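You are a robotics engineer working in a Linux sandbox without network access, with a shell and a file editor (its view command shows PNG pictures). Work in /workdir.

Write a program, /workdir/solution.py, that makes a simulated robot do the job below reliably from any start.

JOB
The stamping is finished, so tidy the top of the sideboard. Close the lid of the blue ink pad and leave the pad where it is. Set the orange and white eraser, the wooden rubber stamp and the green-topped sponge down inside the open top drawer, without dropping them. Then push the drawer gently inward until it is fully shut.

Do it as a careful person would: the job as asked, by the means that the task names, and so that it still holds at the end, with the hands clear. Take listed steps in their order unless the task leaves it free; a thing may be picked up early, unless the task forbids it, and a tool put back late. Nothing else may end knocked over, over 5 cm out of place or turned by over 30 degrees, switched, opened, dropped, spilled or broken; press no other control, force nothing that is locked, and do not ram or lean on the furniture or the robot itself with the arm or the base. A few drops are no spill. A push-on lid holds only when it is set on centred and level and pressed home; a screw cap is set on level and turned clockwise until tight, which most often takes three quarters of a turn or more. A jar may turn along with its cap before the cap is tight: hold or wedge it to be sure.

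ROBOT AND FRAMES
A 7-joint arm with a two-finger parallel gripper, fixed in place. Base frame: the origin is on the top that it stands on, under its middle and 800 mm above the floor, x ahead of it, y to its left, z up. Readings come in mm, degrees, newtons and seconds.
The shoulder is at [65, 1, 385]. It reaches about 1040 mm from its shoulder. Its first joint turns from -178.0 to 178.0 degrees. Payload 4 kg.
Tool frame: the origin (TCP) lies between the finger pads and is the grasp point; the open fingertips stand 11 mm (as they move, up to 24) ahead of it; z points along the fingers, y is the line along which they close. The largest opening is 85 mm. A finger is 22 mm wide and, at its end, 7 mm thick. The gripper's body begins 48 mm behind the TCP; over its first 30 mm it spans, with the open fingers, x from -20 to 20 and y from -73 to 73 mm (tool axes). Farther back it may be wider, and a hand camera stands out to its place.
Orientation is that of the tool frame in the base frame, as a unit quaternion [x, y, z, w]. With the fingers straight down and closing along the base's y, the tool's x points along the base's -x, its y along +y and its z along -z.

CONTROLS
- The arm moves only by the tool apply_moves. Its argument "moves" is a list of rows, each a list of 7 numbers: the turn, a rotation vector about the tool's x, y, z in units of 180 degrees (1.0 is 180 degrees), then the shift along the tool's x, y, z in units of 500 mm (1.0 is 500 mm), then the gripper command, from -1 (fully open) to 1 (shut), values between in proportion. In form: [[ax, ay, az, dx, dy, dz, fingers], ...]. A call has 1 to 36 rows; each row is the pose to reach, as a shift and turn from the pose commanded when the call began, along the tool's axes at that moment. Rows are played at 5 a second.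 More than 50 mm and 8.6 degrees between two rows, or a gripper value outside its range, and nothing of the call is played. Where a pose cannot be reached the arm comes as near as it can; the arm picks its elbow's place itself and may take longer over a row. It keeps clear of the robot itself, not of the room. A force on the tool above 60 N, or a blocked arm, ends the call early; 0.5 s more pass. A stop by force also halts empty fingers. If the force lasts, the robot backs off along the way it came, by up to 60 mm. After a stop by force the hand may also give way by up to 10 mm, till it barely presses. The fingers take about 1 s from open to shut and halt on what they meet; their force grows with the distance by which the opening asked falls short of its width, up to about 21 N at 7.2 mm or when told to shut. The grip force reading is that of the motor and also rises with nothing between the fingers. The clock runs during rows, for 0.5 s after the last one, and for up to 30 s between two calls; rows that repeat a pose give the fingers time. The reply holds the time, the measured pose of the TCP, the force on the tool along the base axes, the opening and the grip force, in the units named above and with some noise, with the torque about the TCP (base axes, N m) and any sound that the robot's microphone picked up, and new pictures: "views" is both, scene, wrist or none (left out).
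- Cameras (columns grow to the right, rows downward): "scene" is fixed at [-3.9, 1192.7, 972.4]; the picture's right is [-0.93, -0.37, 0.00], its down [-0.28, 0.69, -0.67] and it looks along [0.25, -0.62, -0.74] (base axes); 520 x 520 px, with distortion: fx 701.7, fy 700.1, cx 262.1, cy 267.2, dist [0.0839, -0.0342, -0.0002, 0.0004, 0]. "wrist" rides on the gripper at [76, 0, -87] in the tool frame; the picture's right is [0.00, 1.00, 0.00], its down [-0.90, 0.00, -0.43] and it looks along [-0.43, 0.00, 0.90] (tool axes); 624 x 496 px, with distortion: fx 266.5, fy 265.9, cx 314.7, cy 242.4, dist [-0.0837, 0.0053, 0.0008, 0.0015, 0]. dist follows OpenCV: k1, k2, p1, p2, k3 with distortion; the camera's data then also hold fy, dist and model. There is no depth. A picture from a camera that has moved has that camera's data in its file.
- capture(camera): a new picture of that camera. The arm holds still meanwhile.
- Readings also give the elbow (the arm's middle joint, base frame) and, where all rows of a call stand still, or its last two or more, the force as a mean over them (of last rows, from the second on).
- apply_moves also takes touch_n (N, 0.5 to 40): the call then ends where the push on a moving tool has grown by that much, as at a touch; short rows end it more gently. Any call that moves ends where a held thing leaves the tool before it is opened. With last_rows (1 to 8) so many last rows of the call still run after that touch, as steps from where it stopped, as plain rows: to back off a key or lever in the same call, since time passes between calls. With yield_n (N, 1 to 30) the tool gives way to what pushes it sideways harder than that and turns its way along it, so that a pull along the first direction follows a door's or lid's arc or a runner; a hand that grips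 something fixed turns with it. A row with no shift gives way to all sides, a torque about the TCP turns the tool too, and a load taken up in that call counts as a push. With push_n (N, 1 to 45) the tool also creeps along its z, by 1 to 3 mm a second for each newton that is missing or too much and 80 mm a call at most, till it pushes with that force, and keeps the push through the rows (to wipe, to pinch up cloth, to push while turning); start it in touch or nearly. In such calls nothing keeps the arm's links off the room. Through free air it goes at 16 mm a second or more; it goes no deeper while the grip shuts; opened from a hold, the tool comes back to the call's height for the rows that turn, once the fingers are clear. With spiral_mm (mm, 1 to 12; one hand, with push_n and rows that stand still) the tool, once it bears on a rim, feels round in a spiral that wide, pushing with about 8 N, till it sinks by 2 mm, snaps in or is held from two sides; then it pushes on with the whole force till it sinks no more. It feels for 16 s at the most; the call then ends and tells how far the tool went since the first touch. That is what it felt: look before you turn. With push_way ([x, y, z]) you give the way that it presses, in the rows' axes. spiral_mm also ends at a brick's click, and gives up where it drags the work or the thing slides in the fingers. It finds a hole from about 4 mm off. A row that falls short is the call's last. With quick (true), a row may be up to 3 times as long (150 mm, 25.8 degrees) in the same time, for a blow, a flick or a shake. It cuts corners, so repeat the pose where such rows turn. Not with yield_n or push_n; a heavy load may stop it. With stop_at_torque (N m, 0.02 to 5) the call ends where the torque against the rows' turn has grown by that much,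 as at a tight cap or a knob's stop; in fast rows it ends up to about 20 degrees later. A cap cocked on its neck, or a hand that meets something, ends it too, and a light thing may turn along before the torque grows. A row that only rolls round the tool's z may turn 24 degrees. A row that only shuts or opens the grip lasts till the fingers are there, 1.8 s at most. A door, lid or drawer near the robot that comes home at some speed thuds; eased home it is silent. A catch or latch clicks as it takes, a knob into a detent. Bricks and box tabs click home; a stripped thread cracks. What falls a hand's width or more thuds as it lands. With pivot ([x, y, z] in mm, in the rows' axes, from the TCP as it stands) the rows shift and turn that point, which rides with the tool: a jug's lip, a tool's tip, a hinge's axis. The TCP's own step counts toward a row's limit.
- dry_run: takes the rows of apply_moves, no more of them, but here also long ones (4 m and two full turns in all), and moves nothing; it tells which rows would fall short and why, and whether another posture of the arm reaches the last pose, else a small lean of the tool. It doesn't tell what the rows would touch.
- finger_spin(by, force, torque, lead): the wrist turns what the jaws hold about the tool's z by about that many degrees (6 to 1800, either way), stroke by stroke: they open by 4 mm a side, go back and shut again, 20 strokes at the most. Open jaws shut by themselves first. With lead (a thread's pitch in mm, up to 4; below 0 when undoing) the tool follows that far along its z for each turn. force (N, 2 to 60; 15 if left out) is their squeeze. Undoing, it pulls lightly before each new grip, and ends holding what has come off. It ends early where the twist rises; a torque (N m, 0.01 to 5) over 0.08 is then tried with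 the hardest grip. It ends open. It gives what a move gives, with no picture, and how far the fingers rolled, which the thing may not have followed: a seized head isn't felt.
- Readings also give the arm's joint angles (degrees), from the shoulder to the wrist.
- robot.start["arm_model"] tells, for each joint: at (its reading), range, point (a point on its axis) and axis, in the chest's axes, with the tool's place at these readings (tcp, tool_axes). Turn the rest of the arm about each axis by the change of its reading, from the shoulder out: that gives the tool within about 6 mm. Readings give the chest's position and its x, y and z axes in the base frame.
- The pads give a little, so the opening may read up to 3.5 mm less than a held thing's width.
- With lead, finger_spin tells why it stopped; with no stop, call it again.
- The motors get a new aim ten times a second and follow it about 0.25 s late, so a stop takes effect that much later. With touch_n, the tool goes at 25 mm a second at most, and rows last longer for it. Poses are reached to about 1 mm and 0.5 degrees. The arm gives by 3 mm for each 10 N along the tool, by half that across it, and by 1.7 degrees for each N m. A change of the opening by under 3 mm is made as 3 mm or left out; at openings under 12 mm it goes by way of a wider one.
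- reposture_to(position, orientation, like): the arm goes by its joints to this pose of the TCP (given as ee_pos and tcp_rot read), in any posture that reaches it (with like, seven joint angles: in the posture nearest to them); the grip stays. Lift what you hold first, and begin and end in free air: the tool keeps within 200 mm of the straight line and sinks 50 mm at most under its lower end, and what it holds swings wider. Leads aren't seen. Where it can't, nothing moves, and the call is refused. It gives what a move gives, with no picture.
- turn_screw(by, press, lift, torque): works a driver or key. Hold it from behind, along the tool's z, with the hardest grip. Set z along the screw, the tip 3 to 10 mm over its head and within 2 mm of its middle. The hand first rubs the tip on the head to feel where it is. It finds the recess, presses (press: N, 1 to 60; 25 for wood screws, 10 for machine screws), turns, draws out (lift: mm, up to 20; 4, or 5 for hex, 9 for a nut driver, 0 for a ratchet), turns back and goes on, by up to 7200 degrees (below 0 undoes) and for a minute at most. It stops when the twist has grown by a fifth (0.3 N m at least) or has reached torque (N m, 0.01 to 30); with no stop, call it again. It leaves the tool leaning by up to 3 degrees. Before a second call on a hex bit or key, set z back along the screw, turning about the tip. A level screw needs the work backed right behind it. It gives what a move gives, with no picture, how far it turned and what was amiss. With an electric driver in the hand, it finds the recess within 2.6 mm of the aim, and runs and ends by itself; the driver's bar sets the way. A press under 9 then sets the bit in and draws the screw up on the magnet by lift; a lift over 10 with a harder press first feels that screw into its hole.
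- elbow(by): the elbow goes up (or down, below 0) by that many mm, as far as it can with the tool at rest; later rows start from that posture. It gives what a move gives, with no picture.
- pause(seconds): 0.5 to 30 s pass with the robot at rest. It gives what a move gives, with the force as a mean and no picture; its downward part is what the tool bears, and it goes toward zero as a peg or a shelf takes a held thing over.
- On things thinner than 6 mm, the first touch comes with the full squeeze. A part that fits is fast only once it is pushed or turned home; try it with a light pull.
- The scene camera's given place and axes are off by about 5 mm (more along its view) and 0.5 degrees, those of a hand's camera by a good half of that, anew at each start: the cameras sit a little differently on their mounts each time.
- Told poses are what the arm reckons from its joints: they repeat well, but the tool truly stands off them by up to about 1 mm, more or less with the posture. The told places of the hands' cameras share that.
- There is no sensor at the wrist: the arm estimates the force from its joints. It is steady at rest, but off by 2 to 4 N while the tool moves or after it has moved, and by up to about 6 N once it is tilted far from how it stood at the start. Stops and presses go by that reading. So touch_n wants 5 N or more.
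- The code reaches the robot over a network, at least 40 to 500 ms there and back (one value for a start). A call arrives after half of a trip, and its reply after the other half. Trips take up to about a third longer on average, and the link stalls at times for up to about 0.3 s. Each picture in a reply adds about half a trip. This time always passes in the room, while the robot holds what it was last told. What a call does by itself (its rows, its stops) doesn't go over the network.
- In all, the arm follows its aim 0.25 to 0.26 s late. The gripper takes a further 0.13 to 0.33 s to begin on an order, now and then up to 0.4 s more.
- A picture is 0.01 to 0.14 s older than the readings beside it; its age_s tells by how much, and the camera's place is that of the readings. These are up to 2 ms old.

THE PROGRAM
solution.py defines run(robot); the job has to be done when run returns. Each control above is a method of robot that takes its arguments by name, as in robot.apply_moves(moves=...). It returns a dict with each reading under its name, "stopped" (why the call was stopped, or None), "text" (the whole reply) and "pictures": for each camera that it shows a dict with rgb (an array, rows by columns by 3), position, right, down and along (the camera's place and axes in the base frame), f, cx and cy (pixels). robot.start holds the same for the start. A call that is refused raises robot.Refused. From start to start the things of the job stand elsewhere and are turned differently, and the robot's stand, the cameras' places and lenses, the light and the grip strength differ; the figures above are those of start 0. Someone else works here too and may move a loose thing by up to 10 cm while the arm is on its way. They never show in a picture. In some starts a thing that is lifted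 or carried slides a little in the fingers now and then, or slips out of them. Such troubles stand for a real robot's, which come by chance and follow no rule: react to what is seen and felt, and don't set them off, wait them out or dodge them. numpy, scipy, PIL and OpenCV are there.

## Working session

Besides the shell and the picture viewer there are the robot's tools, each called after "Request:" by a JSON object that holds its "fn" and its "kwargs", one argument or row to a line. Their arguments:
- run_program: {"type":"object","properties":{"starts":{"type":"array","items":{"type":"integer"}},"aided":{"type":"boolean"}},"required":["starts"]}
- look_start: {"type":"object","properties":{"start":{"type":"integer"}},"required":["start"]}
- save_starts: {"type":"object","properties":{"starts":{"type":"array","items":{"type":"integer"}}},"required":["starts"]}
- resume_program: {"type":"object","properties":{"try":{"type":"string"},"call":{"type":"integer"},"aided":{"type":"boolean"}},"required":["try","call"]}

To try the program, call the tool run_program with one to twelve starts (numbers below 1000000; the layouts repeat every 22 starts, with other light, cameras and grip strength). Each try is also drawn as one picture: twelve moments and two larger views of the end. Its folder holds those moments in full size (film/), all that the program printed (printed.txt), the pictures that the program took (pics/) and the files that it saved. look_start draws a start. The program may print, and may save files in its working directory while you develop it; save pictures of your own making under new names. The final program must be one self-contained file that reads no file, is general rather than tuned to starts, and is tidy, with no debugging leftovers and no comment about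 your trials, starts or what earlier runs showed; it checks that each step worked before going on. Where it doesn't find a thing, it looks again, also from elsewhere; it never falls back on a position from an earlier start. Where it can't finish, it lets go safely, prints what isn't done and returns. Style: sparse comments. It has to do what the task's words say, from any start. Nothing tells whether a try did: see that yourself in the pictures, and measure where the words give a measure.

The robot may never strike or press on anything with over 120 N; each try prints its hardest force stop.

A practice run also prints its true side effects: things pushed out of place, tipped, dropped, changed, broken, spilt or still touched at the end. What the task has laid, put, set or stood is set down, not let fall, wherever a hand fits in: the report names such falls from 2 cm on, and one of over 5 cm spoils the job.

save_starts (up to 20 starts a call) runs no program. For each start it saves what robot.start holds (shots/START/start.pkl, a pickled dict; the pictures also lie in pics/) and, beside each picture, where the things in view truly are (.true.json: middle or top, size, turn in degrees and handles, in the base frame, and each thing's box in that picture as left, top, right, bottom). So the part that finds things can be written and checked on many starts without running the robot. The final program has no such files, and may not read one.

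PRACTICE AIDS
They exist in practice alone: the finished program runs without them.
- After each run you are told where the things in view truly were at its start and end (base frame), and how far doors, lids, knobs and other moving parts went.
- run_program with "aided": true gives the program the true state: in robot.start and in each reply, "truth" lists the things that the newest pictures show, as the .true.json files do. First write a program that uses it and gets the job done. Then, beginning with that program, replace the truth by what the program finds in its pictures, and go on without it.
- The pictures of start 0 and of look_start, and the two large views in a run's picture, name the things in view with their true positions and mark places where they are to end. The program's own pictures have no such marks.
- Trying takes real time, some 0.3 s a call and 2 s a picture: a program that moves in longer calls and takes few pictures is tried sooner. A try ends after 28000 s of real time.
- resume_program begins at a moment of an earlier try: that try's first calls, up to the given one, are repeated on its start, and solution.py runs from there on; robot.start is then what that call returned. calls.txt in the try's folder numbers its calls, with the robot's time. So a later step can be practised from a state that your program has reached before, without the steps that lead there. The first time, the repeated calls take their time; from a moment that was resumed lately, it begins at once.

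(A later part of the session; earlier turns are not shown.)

Request:
{"fn": "run_program", "kwargs": {
  "starts": [140,121,123,124,125,126,127,128,129,130,131]
}}

```text
start 140: the program crashed; ended at 309 s after 159 calls; force stops 0; side effects: none; picture: runs/017_start140/film.png
truly, at the start (base frame, mm): ink pad lid middle [573.0, 318.0, 40.0], turned to 110.2 degrees (shut 0.0, open 180.0); eraser middle [151.0, 189.0, 6.0], turned -168.0 degrees; top sideboard drawer inside top [285.0, 493.0, -224.0], turned -135.0 degrees; rubber stamp middle [511.0, 480.0, 39.0], turned 16.0 degrees; sponge middle [338.0, 240.0, 16.0]; top sideboard drawer middle [244.0, 534.0, -170.0], slid to 220.0 (shut 0.0, open 308.0); ink pad middle [535.0, 356.0, 6.0], turned 135.0 degrees; tumbler middle [549.0, 215.0, 46.0], turned -135.0 degrees; mug middle [443.0, 123.0, 48.0], turned -165.0 degrees; letter scale tare button middle [516.0, 623.0, 19.0], slid to -0.0 (shut 0.0, open 2.0); letter scale middle [615.0, 601.0, 9.0], turned -135.0 degrees
truly, at the end (base frame, mm): ink pad lid middle [535.0, 356.0, 13.0], turned to -0.0 degrees (shut 0.0, open 180.0); top sideboard drawer middle [400.0, 378.0, -170.0], slid to -0.0 (shut 0.0, open 308.0); letter scale tare button middle [516.0, 623.0, 19.0], slid to -0.0 (shut 0.0, open 2.0); ink pad middle [535.0, 356.0, 6.0], turned 135.0 degrees; letter scale middle [615.0, 601.0, 9.0], turned -135.0 degrees; tumbler middle [549.0, 215.0, 46.0], turned -135.0 degrees
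truly, parts that move: ink pad lid turns from 0 (shut) to 180 (open) degrees: 110.2 at the start, -0 to 110.2 on the way, -0 at the end; top sideboard drawer slides from 0 (shut) to 308 (open) mm: 220 at the start, -0 to 220 on the way, -0 at the end; letter scale tare button slides from 0 (shut) to 2 (open) mm: -0 at the start, -0 to -0 on the way, -0 at the end; right sideboard door turns from 0 (shut) to 108 (open) degrees: 0 at the start, 0 to 0 on the way, 0 at the end; middle sideboard drawer slides from 0 (shut) to 308 (open) mm: 0 at the start, 0 to 0 on the way, 0 at the end; left sideboard door turns from 0 (shut) to 108 (open) degrees: 0 at the start, 0 to 0 on the way, 0 at the end
survey [301. 478.] 44.9 210 3 2 [2.7 1.1 1.4]
pad 110 0.87 [-0.8 -0.4]
pad 110 0.88 [0. 0.]
lid True -0.2
pad -12 0.96 [0.8 0. ]
eraser q 0.90 0.94 [-0.2  1. ] p -12.0 sk 0 w 22
eraser grip 21.9 29.4
down [  0. 132.] -90 -0.7 21.9 29.8
eraser in drawer [  1. 138.] 0.84
stamp q 0.95 0.92 [-0.5  0. ] p 0.0 sk 0 w 32
stamp grip 31.3 29.9
down [-54. 124.] -93 -0.2 31.3 30.2
stamp in drawer [-54. 123.] 0.61
sponge q 0.94 0.93 [-0.2  0.2] p 0.0 sk 0 w 60
sponge grip 46.1 8.5
down [75. 81.] 48 2.6 45.6 7.8
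sponge in drawer [74. 78.] 0.74
drawer True -8.3 click [-0.7  0.5  3.6]
Traceback (most recent call last):
  File "solution.py", line 1355, in run
    print("elbow", round(job.arm.closest))  # dev
                   ~~~~~^^^^^^^^^^^^^^^^^
TypeError: type numpy.ndarray doesn't define __round__ method

start 121: the program crashed; ended at 332 s after 158 calls; force stops 0; side effects: none; picture: runs/017_start121/film.png
truly, at the start (base frame, mm): ink pad lid middle [583.0, 308.0, 40.0], turned to 110.2 degrees (shut 0.0, open 180.0); eraser middle [259.0, 235.0, 6.0], turned 168.0 degrees; top sideboard drawer inside top [285.0, 493.0, -224.0], turned -135.0 degrees; rubber stamp middle [480.0, 505.0, 39.0], turned -32.0 degrees; sponge middle [369.0, 436.0, 16.0]; top sideboard drawer middle [244.0, 534.0, -170.0], slid to 220.0 (shut 0.0, open 308.0); ink pad middle [545.0, 346.0, 6.0], turned 135.0 degrees; letter scale tare button middle [516.0, 623.0, 19.0], slid to -0.0 (shut 0.0, open 2.0); tumbler middle [559.0, 204.0, 46.0], turned -135.0 degrees; letter scale middle [615.0, 601.0, 9.0], turned -135.0 degrees; mug middle [454.0, 113.0, 48.0], turned -165.0 degrees
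truly, at the end (base frame, mm): ink pad lid middle [546.0, 346.0, 13.0], turned to -0.0 degrees (shut 0.0, open 180.0); top sideboard drawer middle [400.0, 378.0, -170.0], slid to -0.0 (shut 0.0, open 308.0); letter scale tare button middle [516.0, 623.0, 19.0], slid to -0.0 (shut 0.0, open 2.0); ink pad middle [546.0, 346.0, 6.0], turned 135.0 degrees; letter scale middle [615.0, 601.0, 9.0], turned -135.0 degrees
truly, parts that move: ink pad lid turns from 0 (shut) to 180 (open) degrees: 110.2 at the start, -0 to 110.2 on the way, -0 at the end; top sideboard drawer slides from 0 (shut) to 308 (open) mm: 220 at the start, -0 to 220 on the way, -0 at the end; letter scale tare button slides from 0 (shut) to 2 (open) mm: -0 at the start, -0 to -0 on the way, -0 at the end; middle sideboard drawer slides from 0 (shut) to 308 (open) mm: 0 at the start, 0 to 0 on the way, 0 at the end; left sideboard door turns from 0 (shut) to 108 (open) degrees: 0 at the start, 0 to 0 on the way, 0 at the end
survey [303. 483.] 45.2 209 3 2 [0.4 1.9 0.6]
pad 109 0.83 [-2.2 -1.5]
pad 108 0.89 [0.8 0. ]
lid True -0.6
pad -11 0.82 [0.  1.1]
eraser q 0.94 0.95 [0.8 0. ] p -12.0 sk 0 w 22
eraser grip 22.0 43.9
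down [ -6. 131.] -90 -0.2 22.0 43.6
eraser in drawer [ -7. 138.] 0.86
stamp q 0.88 0.86 [0.  0.5] p 0.0 sk 0 w 32
stamp grip 31.2 44.2
down [-63. 124.] -93 -0.6 31.2 43.3
stamp in drawer [-63. 124.] 0.69
sponge q 0.96 0.96 [0.  0.5] p 0.0 sk 0 w 60
sponge grip 45.2 8.0
down [69. 81.] 48 2.5 45.2 7.9
sponge in drawer [67. 82.] 0.73
drawer True -10.5 click [-2.8 -0.6 -1.8]
Traceback (most recent call last):
  File "solution.py", line 1355, in run
    print("elbow", round(job.arm.closest))  # dev
                   ~~~~~^^^^^^^^^^^^^^^^^
TypeError: type numpy.ndarray doesn't define __round__ method

start 123: the program crashed; ended at 382 s after 181 calls; force stops 0; side effects: none; picture: runs/017_start123/film.png
truly, at the start (base frame, mm): ink pad lid middle [222.0, -426.0, 40.0], turned to 110.2 degrees (shut 0.0, open 180.0); eraser middle [313.0, -156.0, 6.0], turned -58.0 degrees; top sideboard drawer inside top [458.0, -249.0, -224.0], turned 135.0 degrees; rubber stamp middle [362.0, -356.0, 39.0], turned 159.0 degrees; sponge middle [261.0, -248.0, 16.0]; top sideboard drawer middle [499.0, -208.0, -170.0], slid to 220.0 (shut 0.0, open 308.0)
truly, at the end (base frame, mm): ink pad lid middle [260.0, -387.0, 13.0], turned to -0.0 degrees (shut 0.0, open 180.0); top sideboard drawer middle [343.0, -364.0, -170.0], slid to 0.0 (shut 0.0, open 308.0); ink pad middle [260.0, -387.0, 6.0], turned 45.0 degrees; letter scale tare button middle [588.0, -480.0, 19.0], slid to -0.0 (shut 0.0, open 2.0); letter scale middle [566.0, -580.0, 9.0], turned 135.0 degrees; tumbler middle [119.0, -402.0, 46.0], turned 135.0 degrees
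truly, parts that move: ink pad lid turns from 0 (shut) to 180 (open) degrees: 110.2 at the start, -0 to 110.2 on the way, -0 at the end; top sideboard drawer slides from 0 (shut) to 308 (open) mm: 220 at the start, -0 to 220 on the way, 0 at the end; letter scale tare button slides from 0 (shut) to 2 (open) mm: -0 at the start, -0 to -0 on the way, -0 at the end; middle sideboard drawer slides from 0 (shut) to 308 (open) mm: 0 at the start, 0 to 0 on the way, 0 at the end; right sideboard door turns from 0 (shut) to 108 (open) degrees: 0 at the start, 0 to 0 on the way, 0 at the end; left sideboard door turns from 0 (shut) to 108 (open) degrees: 0 at the start, 0 to 0 on the way, 0 at the end
survey [ 439. -276.] 315.4 221 3 2 [-3.7 -1.2  7.6]
pad 110 0.84 [0.  1.1]
pad 110 0.85 [-1.1  0.4]
lid True -0.4
pad -12 0.96 [0. 0.]
eraser q 0.90 0.89 [0.  0.5] p -12.0 sk 0 w 22
eraser grip 22.1 21.2
down [-105.   50.] 90 0.2 22.1 22.0
eraser in drawer [-102.   50.] 0.65
stamp q 0.68 0.70 [-0.2 -1. ] p 0.0 sk 0 w 32
stamp grip 30.7 21.9
down [-15. 136.] -117 -0.6 30.7 22.1
stamp in drawer [-17. 138.] 0.64
sponge q 0.96 0.97 [-0.5  0.2] p 0.0 sk 0 w 60
sponge grip 46.1 8.2
down [84. 81.] 54 4.5 45.4 7.3
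sponge in drawer [83. 83.] 0.76
drawer True 1.6 click [-0.5  2.   0. ]
SETBACK shut_drawer the drawer did not come home [ 500. -214.  119.   46.  -38.    0.] 0.0
drawer True 1.6  [ 0.9  2.2 -1.4]
drawer True 1.6  [ 2.3  1.5 -0.9]
drawer True 1.6  [ 2.2  2.8 -0.8]
SETBACK shut_drawer the drawer did not come home [ 473. -242.  119.   45.  -39.   -0.] 0.0
drawer True 1.6  [ 1.3  2.5 -0.1]
drawer True 1.4  [0.2 1.3 0.1]
drawer True 1.7  [ 0.3  2.1 -0.3]
SETBACK shut_drawer the drawer did not come home [ 472. -242.  120.   45.  -38.    0.] 0.0
drawer True 1.6  [ 1.1  2.2 -1. ]
drawer True 1.6  [1.  1.2 0. ]
drawer True 1.5  [ 1.5  1.6 -0.5]
SETBACK shut_drawer the drawer did not come home [ 472. -242.  120.   45.  -38.   -0.] 0.0
drawer True 1.5  [-0.1  1.2 -1.2]
drawer True 1.6  [ 0.5  1.  -0.6]
drawer True 1.5  [ 1.1  0.2 -0.5]
SETBACK shut_drawer the drawer did not come home [ 472. -242.  120.   45.  -38.   -0.] 0.0
Traceback (most recent call last):
  File "solution.py", line 1355, in run
    print("elbow", round(job.arm.closest))  # dev
                   ~~~~~^^^^^^^^^^^^^^^^^
TypeError: type numpy.ndarray doesn't define __round__ method

start 124: the program crashed; ended at 266 s after 215 calls; force stops 0; side effects: none; picture: runs/017_start124/film.png
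truly, at the start (base frame, mm): ink pad lid middle [407.0, 274.0, 40.0], turned to 110.2 degrees (shut 0.0, open 180.0); eraser middle [13.0, 245.0, 6.0], turned 37.0 degrees; top sideboard drawer inside top [214.0, 493.0, -224.0], turned -135.0 degrees; rubber stamp middle [282.0, 388.0, 39.0], turned -147.0 degrees; sponge middle [233.0, 228.0, 16.0]; top sideboard drawer middle [173.0, 534.0, -170.0], slid to 220.0 (shut 0.0, open 308.0); tumbler middle [383.0, 170.0, 46.0], turned -135.0 degrees; mug middle [277.0, 79.0, 48.0], turned -165.0 degrees; ink pad middle [368.0, 312.0, 6.0], turned 135.0 degrees
truly, at the end (base frame, mm): ink pad lid middle [368.0, 312.0, 13.0], turned to -0.0 degrees (shut 0.0, open 180.0); eraser middle [144.0, 581.0, -219.0], turned -87.0 degrees; top sideboard drawer inside top [214.0, 493.0, -224.0], turned -135.0 degrees; rubber stamp middle [281.0, 387.0, 39.0], turned -147.0 degrees; sponge middle [223.0, 579.0, -206.0]; top sideboard drawer middle [173.0, 534.0, -170.0], slid to 220.0 (shut 0.0, open 308.0); ink pad middle [368.0, 312.0, 6.0], turned 135.0 degrees; marker pen middle [131.0, 500.0, -216.0], turned -50.0 degrees; letter scale tare button middle [445.0, 623.0, 19.0], slid to -0.0 (shut 0.0, open 2.0); marker pen cap middle [92.0, 467.0, -216.0], turned -50.0 degrees; index card middle [277.0, 559.0, -223.0], turned 135.0 degrees; ruler middle [290.0, 417.0, -223.0], turned -135.0 degrees; tumbler middle [383.0, 170.0, 46.0], turned -135.0 degrees; letter scale middle [545.0, 601.0, 9.0], turned -135.0 degrees; mug middle [277.0, 79.0, 48.0], turned -165.0 degrees
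truly, parts that move: ink pad lid turns from 0 (shut) to 180 (open) degrees: 110.2 at the start, -0 to 110.2 on the way, -0 at the end; top sideboard drawer slides from 0 (shut) to 308 (open) mm: 220 at the start, 220 to 220 on the way, 220 at the end; letter scale tare button slides from 0 (shut) to 2 (open) mm: -0 at the start, -0 to -0 on the way, -0 at the end; middle sideboard drawer slides from 0 (shut) to 308 (open) mm: 0 at the start, 0 to 0 on the way, 0 at the end; right sideboard door turns from 0 (shut) to 108 (open) degrees: 0 at the start, 0 to 0 on the way, 0 at the end; left sideboard door turns from 0 (shut) to 108 (open) degrees: 0 at the start, 0 to 0 on the way, 0 at the end
. 520. 107. -48.   0.   0.] 4 would fall short: row 7, 8, 9, 10, 11, 12, 13 (row 7: joint 7 at its end (1 is at the shoulder); short by 8.0 mm and 9.0 degrees; another posture of the arm rea
DRY [284. 385. 107. 123.   0.   0.] [ 97. 520. 107. -48.   0.   0.] 5 would fall short: row 10, 11, 12, 13, 14, 15, 16 (row 10: joint 7 at its end (1 is at the shoulder); short by 0.0 mm and 21.0 degrees; another posture of the ar
DRY [284. 385. 107. 123.   0.   0.] [ 97. 520. 107. -48.   0.   0.] 4 would fall short: row 9, 10, 11, 12, 13, 14 (row 9: joint 7 at its end (1 is at the shoulder); short by 2.0 mm and 3.0 degrees; another posture of the arm reach
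DRY [284. 385. 107. 123.   0.   0.] [ 97. 520. 107. -48.   0.   0.] 3 would fall short: row 7, 8, 9, 10, 11 (row 7: joint 7 at its end (1 is at the shoulder); short by 16.0 mm and 12.0 degrees; another posture of the arm reaches t
DRY [284. 385. 107. 123.   0.   0.] [ 97. 520. 107. -48.   0.   0.] 4 would fall short: row 9, 10, 11, 12, 13, 14 (row 9: joint 7 at its end (1 is at the shoulder); short by 2.0 mm and 5.0 degrees; another posture of the arm reach
DRY [284. 385. 107. 123.   0.   0.] [ 97. 520. 107. -48.   0.   0.] 4 would fall short: row 7, 8, 9, 10, 11, 12, 13 (row 7: joint 7 at its end (1 is at the shoulder); short by 8.0 mm and 9.0 degrees; another posture of the arm rea
DRY [284. 385. 107. 123.   0.   0.] [ 97. 520. 107. -48.   0.   0.] 5 would fall short: row 10, 11, 12, 13, 14, 15, 16 (row 10: joint 7 at its end (1 is at the shoulder); short by 0.0 mm and 21.0 degrees; another posture of the ar
DRY [284. 385. 107. 123.   0.   0.] [ 97. 520. 107. -48.   0.   0.] 4 would fall short: row 9, 10, 11, 12, 13, 14 (row 9: joint 7 at its end (1 is at the shoulder); short by 2.0 mm and 3.0 degrees; another posture of the arm reach
SETBACK stow stamp no clear way was found [284. 385. 107. 123.   0.   0.] 31.2
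down [ -26. -102.] 78 0.5 31.2 40.9
sponge q 0.96 0.97 [ 0.  -0.5] p 0.0 sk 0 w 60
sponge grip 45.1 7.5
down [66. 76.] 54 2.2 45.1 7.9
sponge in drawer [66. 75.] 0.75
Traceback (most recent call last):
  File "solution.py", line 1355, in run
    print("elbow", round(job.arm.closest))  # dev
                   ~~~~~^^^^^^^^^^^^^^^^^
TypeError: type numpy.ndarray doesn't define __round__ method

start 125: the program crashed; ended at 301 s after 151 calls; force stops 0; side effects: none; picture: runs/017_start125/film.png
truly, at the start (base frame, mm): ink pad lid middle [304.0, -587.0, 40.0], turned to 110.2 degrees (shut 0.0, open 180.0); eraser middle [217.0, -184.0, 6.0], turned 54.0 degrees; top sideboard drawer inside top [493.0, -284.0, -224.0], turned 135.0 degrees; rubber stamp middle [546.0, -438.0, 39.0], turned -158.0 degrees; sponge middle [417.0, -382.0, 16.0]; top sideboard drawer middle [534.0, -244.0, -170.0], slid to 220.0 (shut 0.0, open 308.0); mug middle [109.0, -457.0, 48.0], turned 105.0 degrees; tumbler middle [201.0, -563.0, 46.0], turned 135.0 degrees; ink pad middle [342.0, -549.0, 6.0], turned 45.0 degrees
truly, at the end (base frame, mm): ink pad lid middle [343.0, -549.0, 13.0], turned to -0.0 degrees (shut 0.0, open 180.0); top sideboard drawer middle [379.0, -399.0, -170.0], slid to -0.0 (shut 0.0, open 308.0); letter scale tare button middle [623.0, -515.0, 19.0], slid to -0.0 (shut 0.0, open 2.0); ink pad middle [343.0, -549.0, 6.0], turned 45.0 degrees; letter scale middle [601.0, -615.0, 9.0], turned 135.0 degrees
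truly, parts that move: ink pad lid turns from 0 (shut) to 180 (open) degrees: 110.2 at the start, -0 to 110.2 on the way, -0 at the end; top sideboard drawer slides from 0 (shut) to 308 (open) mm: 220 at the start, -0 to 220 on the way, -0 at the end; letter scale tare button slides from 0 (shut) to 2 (open) mm: -0 at the start, -0 to -0 on the way, -0 at the end; middle sideboard drawer slides from 0 (shut) to 308 (open) mm: 0 at the start, 0 to 0 on the way, 0 at the end; desk lamp switch slides from 0 (shut) to 2 (open) mm: -0 at the start, -0 to -0 on the way, -0 at the end; left sideboard door turns from 0 (shut) to 108 (open) degrees: 0 at the start, 0 to 0 on the way, 0 at the end
survey [ 478. -300.] 315.0 210 3 2 [-3.   1.6  4.9]
pad 110 0.84 [-1.1 -0.4]
pad 108 0.91 [-0.8 -1.9]
lid True -0.6
pad -3 0.95 [ 0.  -0.8]
eraser q 0.95 0.96 [-0.8  0. ] p -12.0 sk 0 w 22
eraser grip 22.0 42.3
down [ -0. 132.] -93 -0.2 22.0 42.9
eraser in drawer [ -0. 138.] 0.82
stamp q 0.85 0.84 [ 0. -1.] p 0.0 sk 0 w 32
stamp grip 31.0 42.4
down [-54. 124.] -63 0.1 31.0 43.0
stamp in drawer [-53. 124.] 0.47
sponge q 0.98 0.96 [0. 0.] p 0.0 sk 0 w 60
sponge grip 44.6 7.4
down [69. 76.] 54 4.2 44.6 7.7
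sponge in drawer [70. 75.] 0.73
drawer True -8.9 click [1.1 3.1 0.7]
Traceback (most recent call last):
  File "solution.py", line 1355, in run
    print("elbow", round(job.arm.closest))  # dev
                   ~~~~~^^^^^^^^^^^^^^^^^
TypeError: type numpy.ndarray doesn't define __round__ method

start 126: the program crashed; ended at 298 s after 157 calls; force stops 0; side effects: none; picture: runs/017_start126/film.png
truly, at the start (base frame, mm): ink pad lid middle [490.0, -94.0, 40.0], turned to 110.2 degrees (shut 0.0, open 180.0); eraser middle [179.0, 30.0, 6.0], turned 90.0 degrees; top sideboard drawer inside top [550.0, 197.0, -224.0], turned 180.0 degrees; rubber stamp middle [389.0, 40.0, 39.0], turned -116.0 degrees; sponge middle [614.0, -6.0, 16.0]; top sideboard drawer middle [550.0, 255.0, -170.0], slid to 220.0 (shut 0.0, open 308.0); ink pad middle [490.0, -40.0, 6.0], turned 90.0 degrees; tumbler middle [400.0, -150.0, 46.0], turned 180.0 degrees; letter scale tare button middle [805.0, 126.0, 19.0], slid to -0.0 (shut 0.0, open 2.0); mug middle [260.0, -140.0, 48.0], turned 150.0 degrees; letter scale middle [860.0, 40.0, 9.0], turned 180.0 degrees
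truly, at the end (base frame, mm): ink pad lid middle [490.0, -40.0, 13.0], turned to -0.0 degrees (shut 0.0, open 180.0); top sideboard drawer middle [550.0, 35.0, -170.0], slid to -0.0 (shut 0.0, open 308.0); letter scale tare button middle [805.0, 126.0, 19.0], slid to -0.0 (shut 0.0, open 2.0); ink pad middle [490.0, -40.0, 6.0], turned 90.0 degrees; letter scale middle [860.0, 40.0, 9.0], turned 180.0 degrees; tumbler middle [400.0, -150.0, 46.0], turned 180.0 degrees
truly, parts that move: ink pad lid turns from 0 (shut) to 180 (open) degrees: 110.2 at the start, -0 to 110.2 on the way, -0 at the end; top sideboard drawer slides from 0 (shut) to 308 (open) mm: 220 at the start, -0 to 220 on the way, -0 at the end; letter scale tare button slides from 0 (shut) to 2 (open) mm: -0 at the start, -0 to -0 on the way, -0 at the end; right sideboard door turns from 0 (shut) to 108 (open) degrees: 0 at the start, 0 to 0 on the way, 0 at the end; middle sideboard drawer slides from 0 (shut) to 308 (open) mm: 0 at the start, 0 to 0 on the way, 0 at the end; left sideboard door turns from 0 (shut) to 108 (open) degrees: 0 at the start, 0 to 0 on the way, 0 at the end
survey [550. 175.] 0.0 210 3 2 [1.9 0.6 4.1]
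pad 110 0.88 [0.8 0.8]
pad 110 0.87 [-0.8  0. ]
lid True -0.4
pad -14 0.95 [0. 0.]
eraser q 0.93 0.73 [0.5 0. ] p -32.0 sk 0 w 62
eraser grip 61.9 30.2
down [-150.   91.] 0 0.6 61.9 30.2
eraser in drawer [-158.   92.] 0.71
stamp q 0.93 0.90 [0.8 0. ] p 0.0 sk 0 w 32
stamp grip 30.8 30.8
down [-27. 122.] -66 -0.6 30.8 30.5
stamp in drawer [-29. 122.] 0.52
sponge q 0.97 0.94 [1. 0.] p 0.0 sk 0 w 60
sponge grip 43.6 9.4
down [75. 81.] 48 4.6 44.5 7.9
sponge in drawer [72. 79.] 0.75
drawer True -8.6 click [-1.1  0.9  1.9]
Traceback (most recent call last):
  File "solution.py", line 1355, in run
    print("elbow", round(job.arm.closest))  # dev
                   ~~~~~^^^^^^^^^^^^^^^^^
TypeError: type numpy.ndarray doesn't define __round__ method

start 127: the program crashed; ended at 338 s after 150 calls; force stops 0; side effects: none; picture: runs/017_start127/film.png
truly, at the start (base frame, mm): ink pad lid middle [630.0, -180.0, 40.0], turned to 110.2 degrees (shut 0.0, open 180.0); eraser middle [285.0, -153.0, 6.0], turned 65.0 degrees; top sideboard drawer inside top [550.0, 147.0, -224.0], turned 180.0 degrees; rubber stamp middle [653.0, 57.0, 39.0], turned -12.0 degrees; sponge middle [474.0, 51.0, 16.0]; top sideboard drawer middle [550.0, 205.0, -170.0], slid to 220.0 (shut 0.0, open 308.0); letter scale tare button middle [805.0, 76.0, 19.0], slid to -0.0 (shut 0.0, open 2.0); ink pad middle [630.0, -126.0, 6.0], turned 90.0 degrees
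truly, at the end (base frame, mm): ink pad lid middle [630.0, -126.0, 13.0], turned to -0.0 degrees (shut 0.0, open 180.0); top sideboard drawer middle [550.0, -15.0, -170.0], slid to -0.0 (shut 0.0, open 308.0); letter scale tare button middle [805.0, 76.0, 19.0], slid to -0.0 (shut 0.0, open 2.0); ink pad middle [630.0, -126.0, 6.0], turned 90.0 degrees; letter scale middle [860.0, -10.0, 9.0], turned 180.0 degrees; tumbler middle [540.0, -236.0, 46.0], turned 180.0 degrees
truly, parts that move: ink pad lid turns from 0 (shut) to 180 (open) degrees: 110.2 at the start, -0 to 110.2 on the way, -0 at the end; top sideboard drawer slides from 0 (shut) to 308 (open) mm: 220 at the start, -0 to 220 on the way, -0 at the end; letter scale tare button slides from 0 (shut) to 2 (open) mm: -0 at the start, -0 to -0 on the way, -0 at the end; middle sideboard drawer slides from 0 (shut) to 308 (open) mm: 0 at the start, 0 to 0 on the way, 0 at the end; left sideboard door turns from 0 (shut) to 108 (open) degrees: 0 at the start, 0 to 0 on the way, 0 at the end
survey [551. 125.] 359.6 211 3 2 [ 3.1 -0.9  2.5]
pad 110 0.81 [0.  1.5]
pad 110 0.86 [-0.4 -0.8]
lid True -0.4
pad -12 0.85 [0. 0.]
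eraser q 0.88 0.83 [0. 1.] p -12.0 sk 0 w 22
eraser grip 22.1 27.2
down [ -0. 133.] -90 -0.3 22.1 26.9
eraser in drawer [  3. 134.] 0.83
stamp q 0.94 0.94 [0.  0.2] p 0.0 sk 0 w 32
stamp grip 31.4 27.2
down [-51. 125.] -90 -0.5 31.4 26.8
stamp in drawer [-50. 124.] 0.52
sponge q 0.97 0.96 [1.8 0. ] p 0.0 sk 0 w 60
sponge grip 46.4 7.3
down [75. 81.] 48 3.8 46.1 7.7
sponge in drawer [78. 79.] 0.74
drawer True -8.2 click [ 0.6 -0.1  1.8]
Traceback (most recent call last):
  File "solution.py", line 1355, in run
    print("elbow", round(job.arm.closest))  # dev
                   ~~~~~^^^^^^^^^^^^^^^^^
TypeError: type numpy.ndarray doesn't define __round__ method

start 128: the program crashed; ended at 282 s after 151 calls; force stops 0; side effects: none; picture: runs/017_start128/film.png
truly, at the start (base frame, mm): ink pad lid middle [505.0, -144.0, 40.0], turned to 110.2 degrees (shut 0.0, open 180.0); eraser middle [188.0, -26.0, 6.0], turned 56.0 degrees; top sideboard drawer inside top [550.0, 147.0, -224.0], turned 180.0 degrees; rubber stamp middle [506.0, -11.0, 39.0], turned -170.0 degrees; sponge middle [403.0, 65.0, 16.0]; top sideboard drawer middle [550.0, 205.0, -170.0], slid to 220.0 (shut 0.0, open 308.0); tumbler middle [415.0, -200.0, 46.0], turned 180.0 degrees; ink pad middle [505.0, -90.0, 6.0], turned 90.0 degrees; mug middle [274.0, -190.0, 48.0], turned 150.0 degrees
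truly, at the end (base frame, mm): ink pad lid middle [505.0, -90.0, 13.0], turned to -0.0 degrees (shut 0.0, open 180.0); top sideboard drawer middle [550.0, -15.0, -170.0], slid to -0.0 (shut 0.0, open 308.0); letter scale tare button middle [805.0, 76.0, 19.0], slid to -0.0 (shut 0.0, open 2.0); ink pad middle [505.0, -90.0, 6.0], turned 90.0 degrees; letter scale middle [860.0, -10.0, 9.0], turned 180.0 degrees; tumbler middle [415.0, -200.0, 46.0], turned 180.0 degrees
truly, parts that move: ink pad lid turns from 0 (shut) to 180 (open) degrees: 110.2 at the start, -0 to 110.2 on the way, -0 at the end; top sideboard drawer slides from 0 (shut) to 308 (open) mm: 220 at the start, -0 to 220 on the way, -0 at the end; letter scale tare button slides from 0 (shut) to 2 (open) mm: -0 at the start, -0 to -0 on the way, -0 at the end; right sideboard door turns from 0 (shut) to 108 (open) degrees: 0 at the start, 0 to 0 on the way, 0 at the end; middle sideboard drawer slides from 0 (shut) to 308 (open) mm: 0 at the start, 0 to 0 on the way, 0 at the end; left sideboard door turns from 0 (shut) to 108 (open) degrees: 0 at the start, 0 to 0 on the way, 0 at the end
survey [551. 126.] 359.5 210 3 2 [-3.5 -1.6  5.8]
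pad 110 0.85 [1.9 2.2]
pad 109 0.88 [ 1.1 -1.1]
lid True -0.3
pad -13 0.85 [0.8 0. ]
eraser q 0.85 0.86 [-0.5  0.8] p -32.0 sk 0 w 22
eraser grip 22.0 20.9
down [-138.   48.] 42 -0.4 22.0 21.5
eraser in drawer [-143.   42.] 0.68
stamp q 0.66 0.68 [0. 0.] p 0.0 sk 0 w 32
stamp grip 31.3 21.2
down [-27. 122.] -93 0.3 31.3 21.1
stamp in drawer [-27. 120.] 0.63
sponge q 0.96 0.97 [ 0.2 -0.2] p 0.0 sk 0 w 60
sponge grip 46.1 8.3
down [75. 81.] 48 2.8 46.1 7.4
sponge in drawer [73. 78.] 0.74
drawer True -9.0 click [1.7 0.2 1.5]
Traceback (most recent call last):
  File "solution.py", line 1355, in run
    print("elbow", round(job.arm.closest))  # dev
                   ~~~~~^^^^^^^^^^^^^^^^^
TypeError: type numpy.ndarray doesn't define __round__ method

start 129: the program crashed; ended at 345 s after 151 calls; force stops 0; side effects: none; picture: runs/017_start129/film.png
truly, at the start (base frame, mm): ink pad lid middle [505.0, -144.0, 40.0], turned to 110.2 degrees (shut 0.0, open 180.0); eraser middle [238.0, -74.0, 6.0], turned 168.0 degrees; top sideboard drawer inside top [550.0, 147.0, -224.0], turned 180.0 degrees; rubber stamp middle [537.0, -181.0, 39.0], turned 89.0 degrees; sponge middle [381.0, -57.0, 16.0]; top sideboard drawer middle [550.0, 205.0, -170.0], slid to 220.0 (shut 0.0, open 308.0); ink pad middle [505.0, -90.0, 6.0], turned 90.0 degrees; tumbler middle [415.0, -200.0, 46.0], turned 180.0 degrees; mug middle [275.0, -190.0, 48.0], turned 150.0 degrees; letter scale tare button middle [805.0, 76.0, 19.0], slid to -0.0 (shut 0.0, open 2.0); letter scale middle [860.0, -10.0, 9.0], turned 180.0 degrees
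truly, at the end (base frame, mm): ink pad lid middle [505.0, -90.0, 13.0], turned to -0.0 degrees (shut 0.0, open 180.0); top sideboard drawer middle [550.0, -15.0, -170.0], slid to -0.0 (shut 0.0, open 308.0); letter scale tare button middle [805.0, 76.0, 19.0], slid to -0.0 (shut 0.0, open 2.0); ink pad middle [505.0, -90.0, 6.0], turned 90.0 degrees; letter scale middle [860.0, -10.0, 9.0], turned 180.0 degrees; tumbler middle [415.0, -200.0, 46.0], turned 180.0 degrees
truly, parts that move: ink pad lid turns from 0 (shut) to 180 (open) degrees: 110.2 at the start, -0 to 110.2 on the way, -0 at the end; top sideboard drawer slides from 0 (shut) to 308 (open) mm: 220 at the start, -0 to 220 on the way, -0 at the end; letter scale tare button slides from 0 (shut) to 2 (open) mm: -0 at the start, -0 to -0 on the way, -0 at the end; middle sideboard drawer slides from 0 (shut) to 308 (open) mm: 0 at the start, 0 to 0 on the way, 0 at the end; left sideboard door turns from 0 (shut) to 108 (open) degrees: 0 at the start, 0 to 0 on the way, 0 at the end
survey [550. 126.] -0.0 211 2 2 [-0.8  1.7  4. ]
pad 110 0.84 [0.8 1.5]
pad 106 0.47 [ 0.4 -2.2]
lid True -0.6
pad -13 0.95 [ 0.4 -0.4]
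eraser q 0.88 0.87 [0.5 0. ] p -12.0 sk 0 w 22
eraser grip 22.1 42.8
down [  0. 133.] -96 -0.5 22.1 43.1
eraser in drawer [  1. 143.] 0.8
stamp q 0.91 0.86 [0.2 0.5] p 0.0 sk 0 w 32
stamp grip 30.9 42.4
down [-54. 125.] -63 -0.0 30.9 42.8
stamp in drawer [-55. 128.] 0.47
sponge q 0.98 0.96 [0.5 0. ] p 0.0 sk 0 w 60
sponge grip 44.1 8.9
down [72. 81.] 48 4.2 44.7 8.2
sponge in drawer [69. 81.] 0.74
drawer True -9.0 click [0.2 1.2 0.1]
Traceback (most recent call last):
  File "solution.py", line 1355, in run
    print("elbow", round(job.arm.closest))  # dev
                   ~~~~~^^^^^^^^^^^^^^^^^
TypeError: type numpy.ndarray doesn't define __round__ method

start 130: the program crashed; ended at 316 s after 188 calls; force stops 0; side effects: none; picture: runs/017_start130/film.png
truly, at the start (base frame, mm): ink pad lid middle [549.0, 271.0, 40.0], turned to 110.2 degrees (shut 0.0, open 180.0); eraser middle [260.0, 221.0, 6.0], turned -170.0 degrees; top sideboard drawer inside top [249.0, 458.0, -224.0], turned -135.0 degrees; rubber stamp middle [361.0, 291.0, 39.0], turned 155.0 degrees; sponge middle [356.0, 469.0, 16.0]; top sideboard drawer middle [209.0, 499.0, -170.0], slid to 220.0 (shut 0.0, open 308.0); mug middle [419.0, 77.0, 48.0], turned -165.0 degrees; tumbler middle [525.0, 168.0, 46.0], turned -135.0 degrees; ink pad middle [511.0, 309.0, 6.0], turned 135.0 degrees
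truly, at the end (base frame, mm): ink pad lid middle [511.0, 309.0, 13.0], turned to -0.0 degrees (shut 0.0, open 180.0); top sideboard drawer middle [364.0, 343.0, -170.0], slid to -0.0 (shut 0.0, open 308.0); letter scale tare button middle [480.0, 588.0, 19.0], slid to -0.0 (shut 0.0, open 2.0); ink pad middle [511.0, 309.0, 6.0], turned 135.0 degrees; letter scale middle [580.0, 566.0, 9.0], turned -135.0 degrees
truly, parts that move: ink pad lid turns from 0 (shut) to 180 (open) degrees: 110.2 at the start, -0 to 110.2 on the way, -0 at the end; top sideboard drawer slides from 0 (shut) to 308 (open) mm: 220 at the start, -0 to 220 on the way, -0 at the end; letter scale tare button slides from 0 (shut) to 2 (open) mm: -0 at the start, -0 to -0 on the way, -0 at the end; middle sideboard drawer slides from 0 (shut) to 308 (open) mm: 0 at the start, 0 to 0 on the way, 0 at the end; left sideboard door turns from 0 (shut) to 108 (open) degrees: 0 at the start, 0 to 0 on the way, 0 at the end
survey [264. 445.] 45.2 210 3 2 [-0.6 -0.8  4. ]
pad 110 0.82 [-0.4 -1.1]
pad 108 0.9 [-1.5 -0.4]
lid True -1.0
pad -12 0.95 [1.1 1.1]
eraser q 0.93 0.90 [-0.2 -0.2] p -12.0 sk 0 w 22
eraser grip 0.0 20.4
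SETBACK stow eraser the eraser is not in the grip [266. 223. 110.   9. -12.   0.] 36.0
eraser not there
eraser q 0.92 0.93 [-0.5 -0.8] p -12.0 sk 0 w 22
eraser grip 22.1 35.6
down [  6. 132.] -90 -0.7 22.1 35.6
eraser in drawer [  7. 141.] 0.88
stamp q 0.87 0.84 [0. 0.] p 0.0 sk 0 w 32
stamp grip 31.3 35.9
down [-45. 124.] -90 -0.7 31.3 36.1
stamp in drawer [-44. 131.] 0.66
sponge q 0.97 0.95 [0. 0.] p 0.0 sk 0 w 60
sponge grip 44.5 7.6
down [81. 81.] 48 2.5 44.5 8.1
sponge in drawer [81. 84.] 0.75
drawer True -11.1 click [-0.7  0.3 -0.1]
Traceback (most recent call last):
  File "solution.py", line 1355, in run
    print("elbow", round(job.arm.closest))  # dev
                   ~~~~~^^^^^^^^^^^^^^^^^
TypeError: type numpy.ndarray doesn't define __round__ method

start 131: the program crashed; ended at 337 s after 192 calls; force stops 0; side effects: none; picture: runs/017_start131/film.png
truly, at the start (base frame, mm): ink pad lid middle [537.0, -144.0, 40.0], turned to 110.2 degrees (shut 0.0, open 180.0); eraser middle [236.0, -54.0, 6.0], turned 132.0 degrees; top sideboard drawer inside top [550.0, 147.0, -224.0], turned 180.0 degrees; rubber stamp middle [670.0, -185.0, 39.0], turned 107.0 degrees; sponge middle [381.0, -45.0, 16.0]; top sideboard drawer middle [550.0, 205.0, -170.0], slid to 220.0 (shut 0.0, open 308.0); ink pad middle [537.0, -90.0, 6.0], turned 90.0 degrees; tumbler middle [447.0, -200.0, 46.0], turned 180.0 degrees; letter scale tare button middle [805.0, 76.0, 19.0], slid to -0.0 (shut 0.0, open 2.0); mug middle [306.0, -190.0, 48.0], turned 150.0 degrees; letter scale middle [860.0, -10.0, 9.0], turned 180.0 degrees
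truly, at the end (base frame, mm): ink pad lid middle [537.0, -90.0, 13.0], turned to -0.0 degrees (shut 0.0, open 180.0); top sideboard drawer middle [550.0, -15.0, -170.0], slid to -0.0 (shut 0.0, open 308.0); letter scale tare button middle [805.0, 76.0, 19.0], slid to -0.0 (shut 0.0, open 2.0); ink pad middle [537.0, -90.0, 6.0], turned 90.0 degrees; letter scale middle [860.0, -10.0, 9.0], turned 180.0 degrees; tumbler middle [447.0, -200.0, 46.0], turned 180.0 degrees
truly, parts that move: ink pad lid turns from 0 (shut) to 180 (open) degrees: 110.2 at the start, -0 to 110.2 on the way, -0 at the end; top sideboard drawer slides from 0 (shut) to 308 (open) mm: 220 at the start, -0 to 220 on the way, -0 at the end; letter scale tare button slides from 0 (shut) to 2 (open) mm: -0 at the start, -0 to -0 on the way, -0 at the end
survey [549. 126.] -0.1 211 3 2 [-0.2  1.5  1.5]
pad 110 0.81 [0.  0.8]
pad 110 0.86 [-1.5  0.4]
lid True -0.8
pad -13 0.94 [0.4 0.4]
eraser q 0.94 0.95 [ 0.  -0.2] p 22.0 sk 0 w 22
eraser grip 0.0 27.4
SETBACK stow eraser the eraser is not in the grip [240. -59. 110. 131.  22.  -0.] 36.0
eraser not there
eraser q 0.93 0.94 [-0.8  0. ] p -12.0 sk 0 w 22
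eraser grip 22.0 36.1
down [  0. 133.] -90 -0.9 22.0 35.6
eraser in drawer [  1. 141.] 0.8
stamp q 0.92 0.87 [-0.5  0. ] p 0.0 sk 0 w 32
stamp grip 30.4 36.0
down [-54. 125.] -63 0.2 30.8 35.7
stamp in drawer [-55. 129.] 0.61
sponge q 0.97 0.96 [-0.5 -0.5] p 0.0 sk 0 w 60
sponge grip 45.2 8.9
down [75. 81.] 48 3.0 45.2 8.0
sponge in drawer [75. 84.] 0.74
drawer True -9.6 click [-2.   1.1  0.4]
Traceback (most recent call last):
  File "solution.py", line 1355, in run
    print("elbow", round(job.arm.closest))  # dev
                   ~~~~~^^^^^^^^^^^^^^^^^
TypeError: type numpy.ndarray doesn't define __round__ method
```

```bash
cd /workdir; wc -l src/*.py; ls runs | tail -20
```

```text
  133 src/a_head.py
  193 src/b_vision.py
  267 src/c_things.py
  254 src/d_plan.py
   74 src/e_arm.py
  437 src/f_job.py
 1358 total
013_start113
014_start110
014_start116
014_start117
014_start118
014_start119
014_start120
015_start118
016_start118
017_start121
017_start123
017_start124
017_start125
017_start126
017_start127
017_start128
017_start129
017_start130
017_start131
017_start140
```

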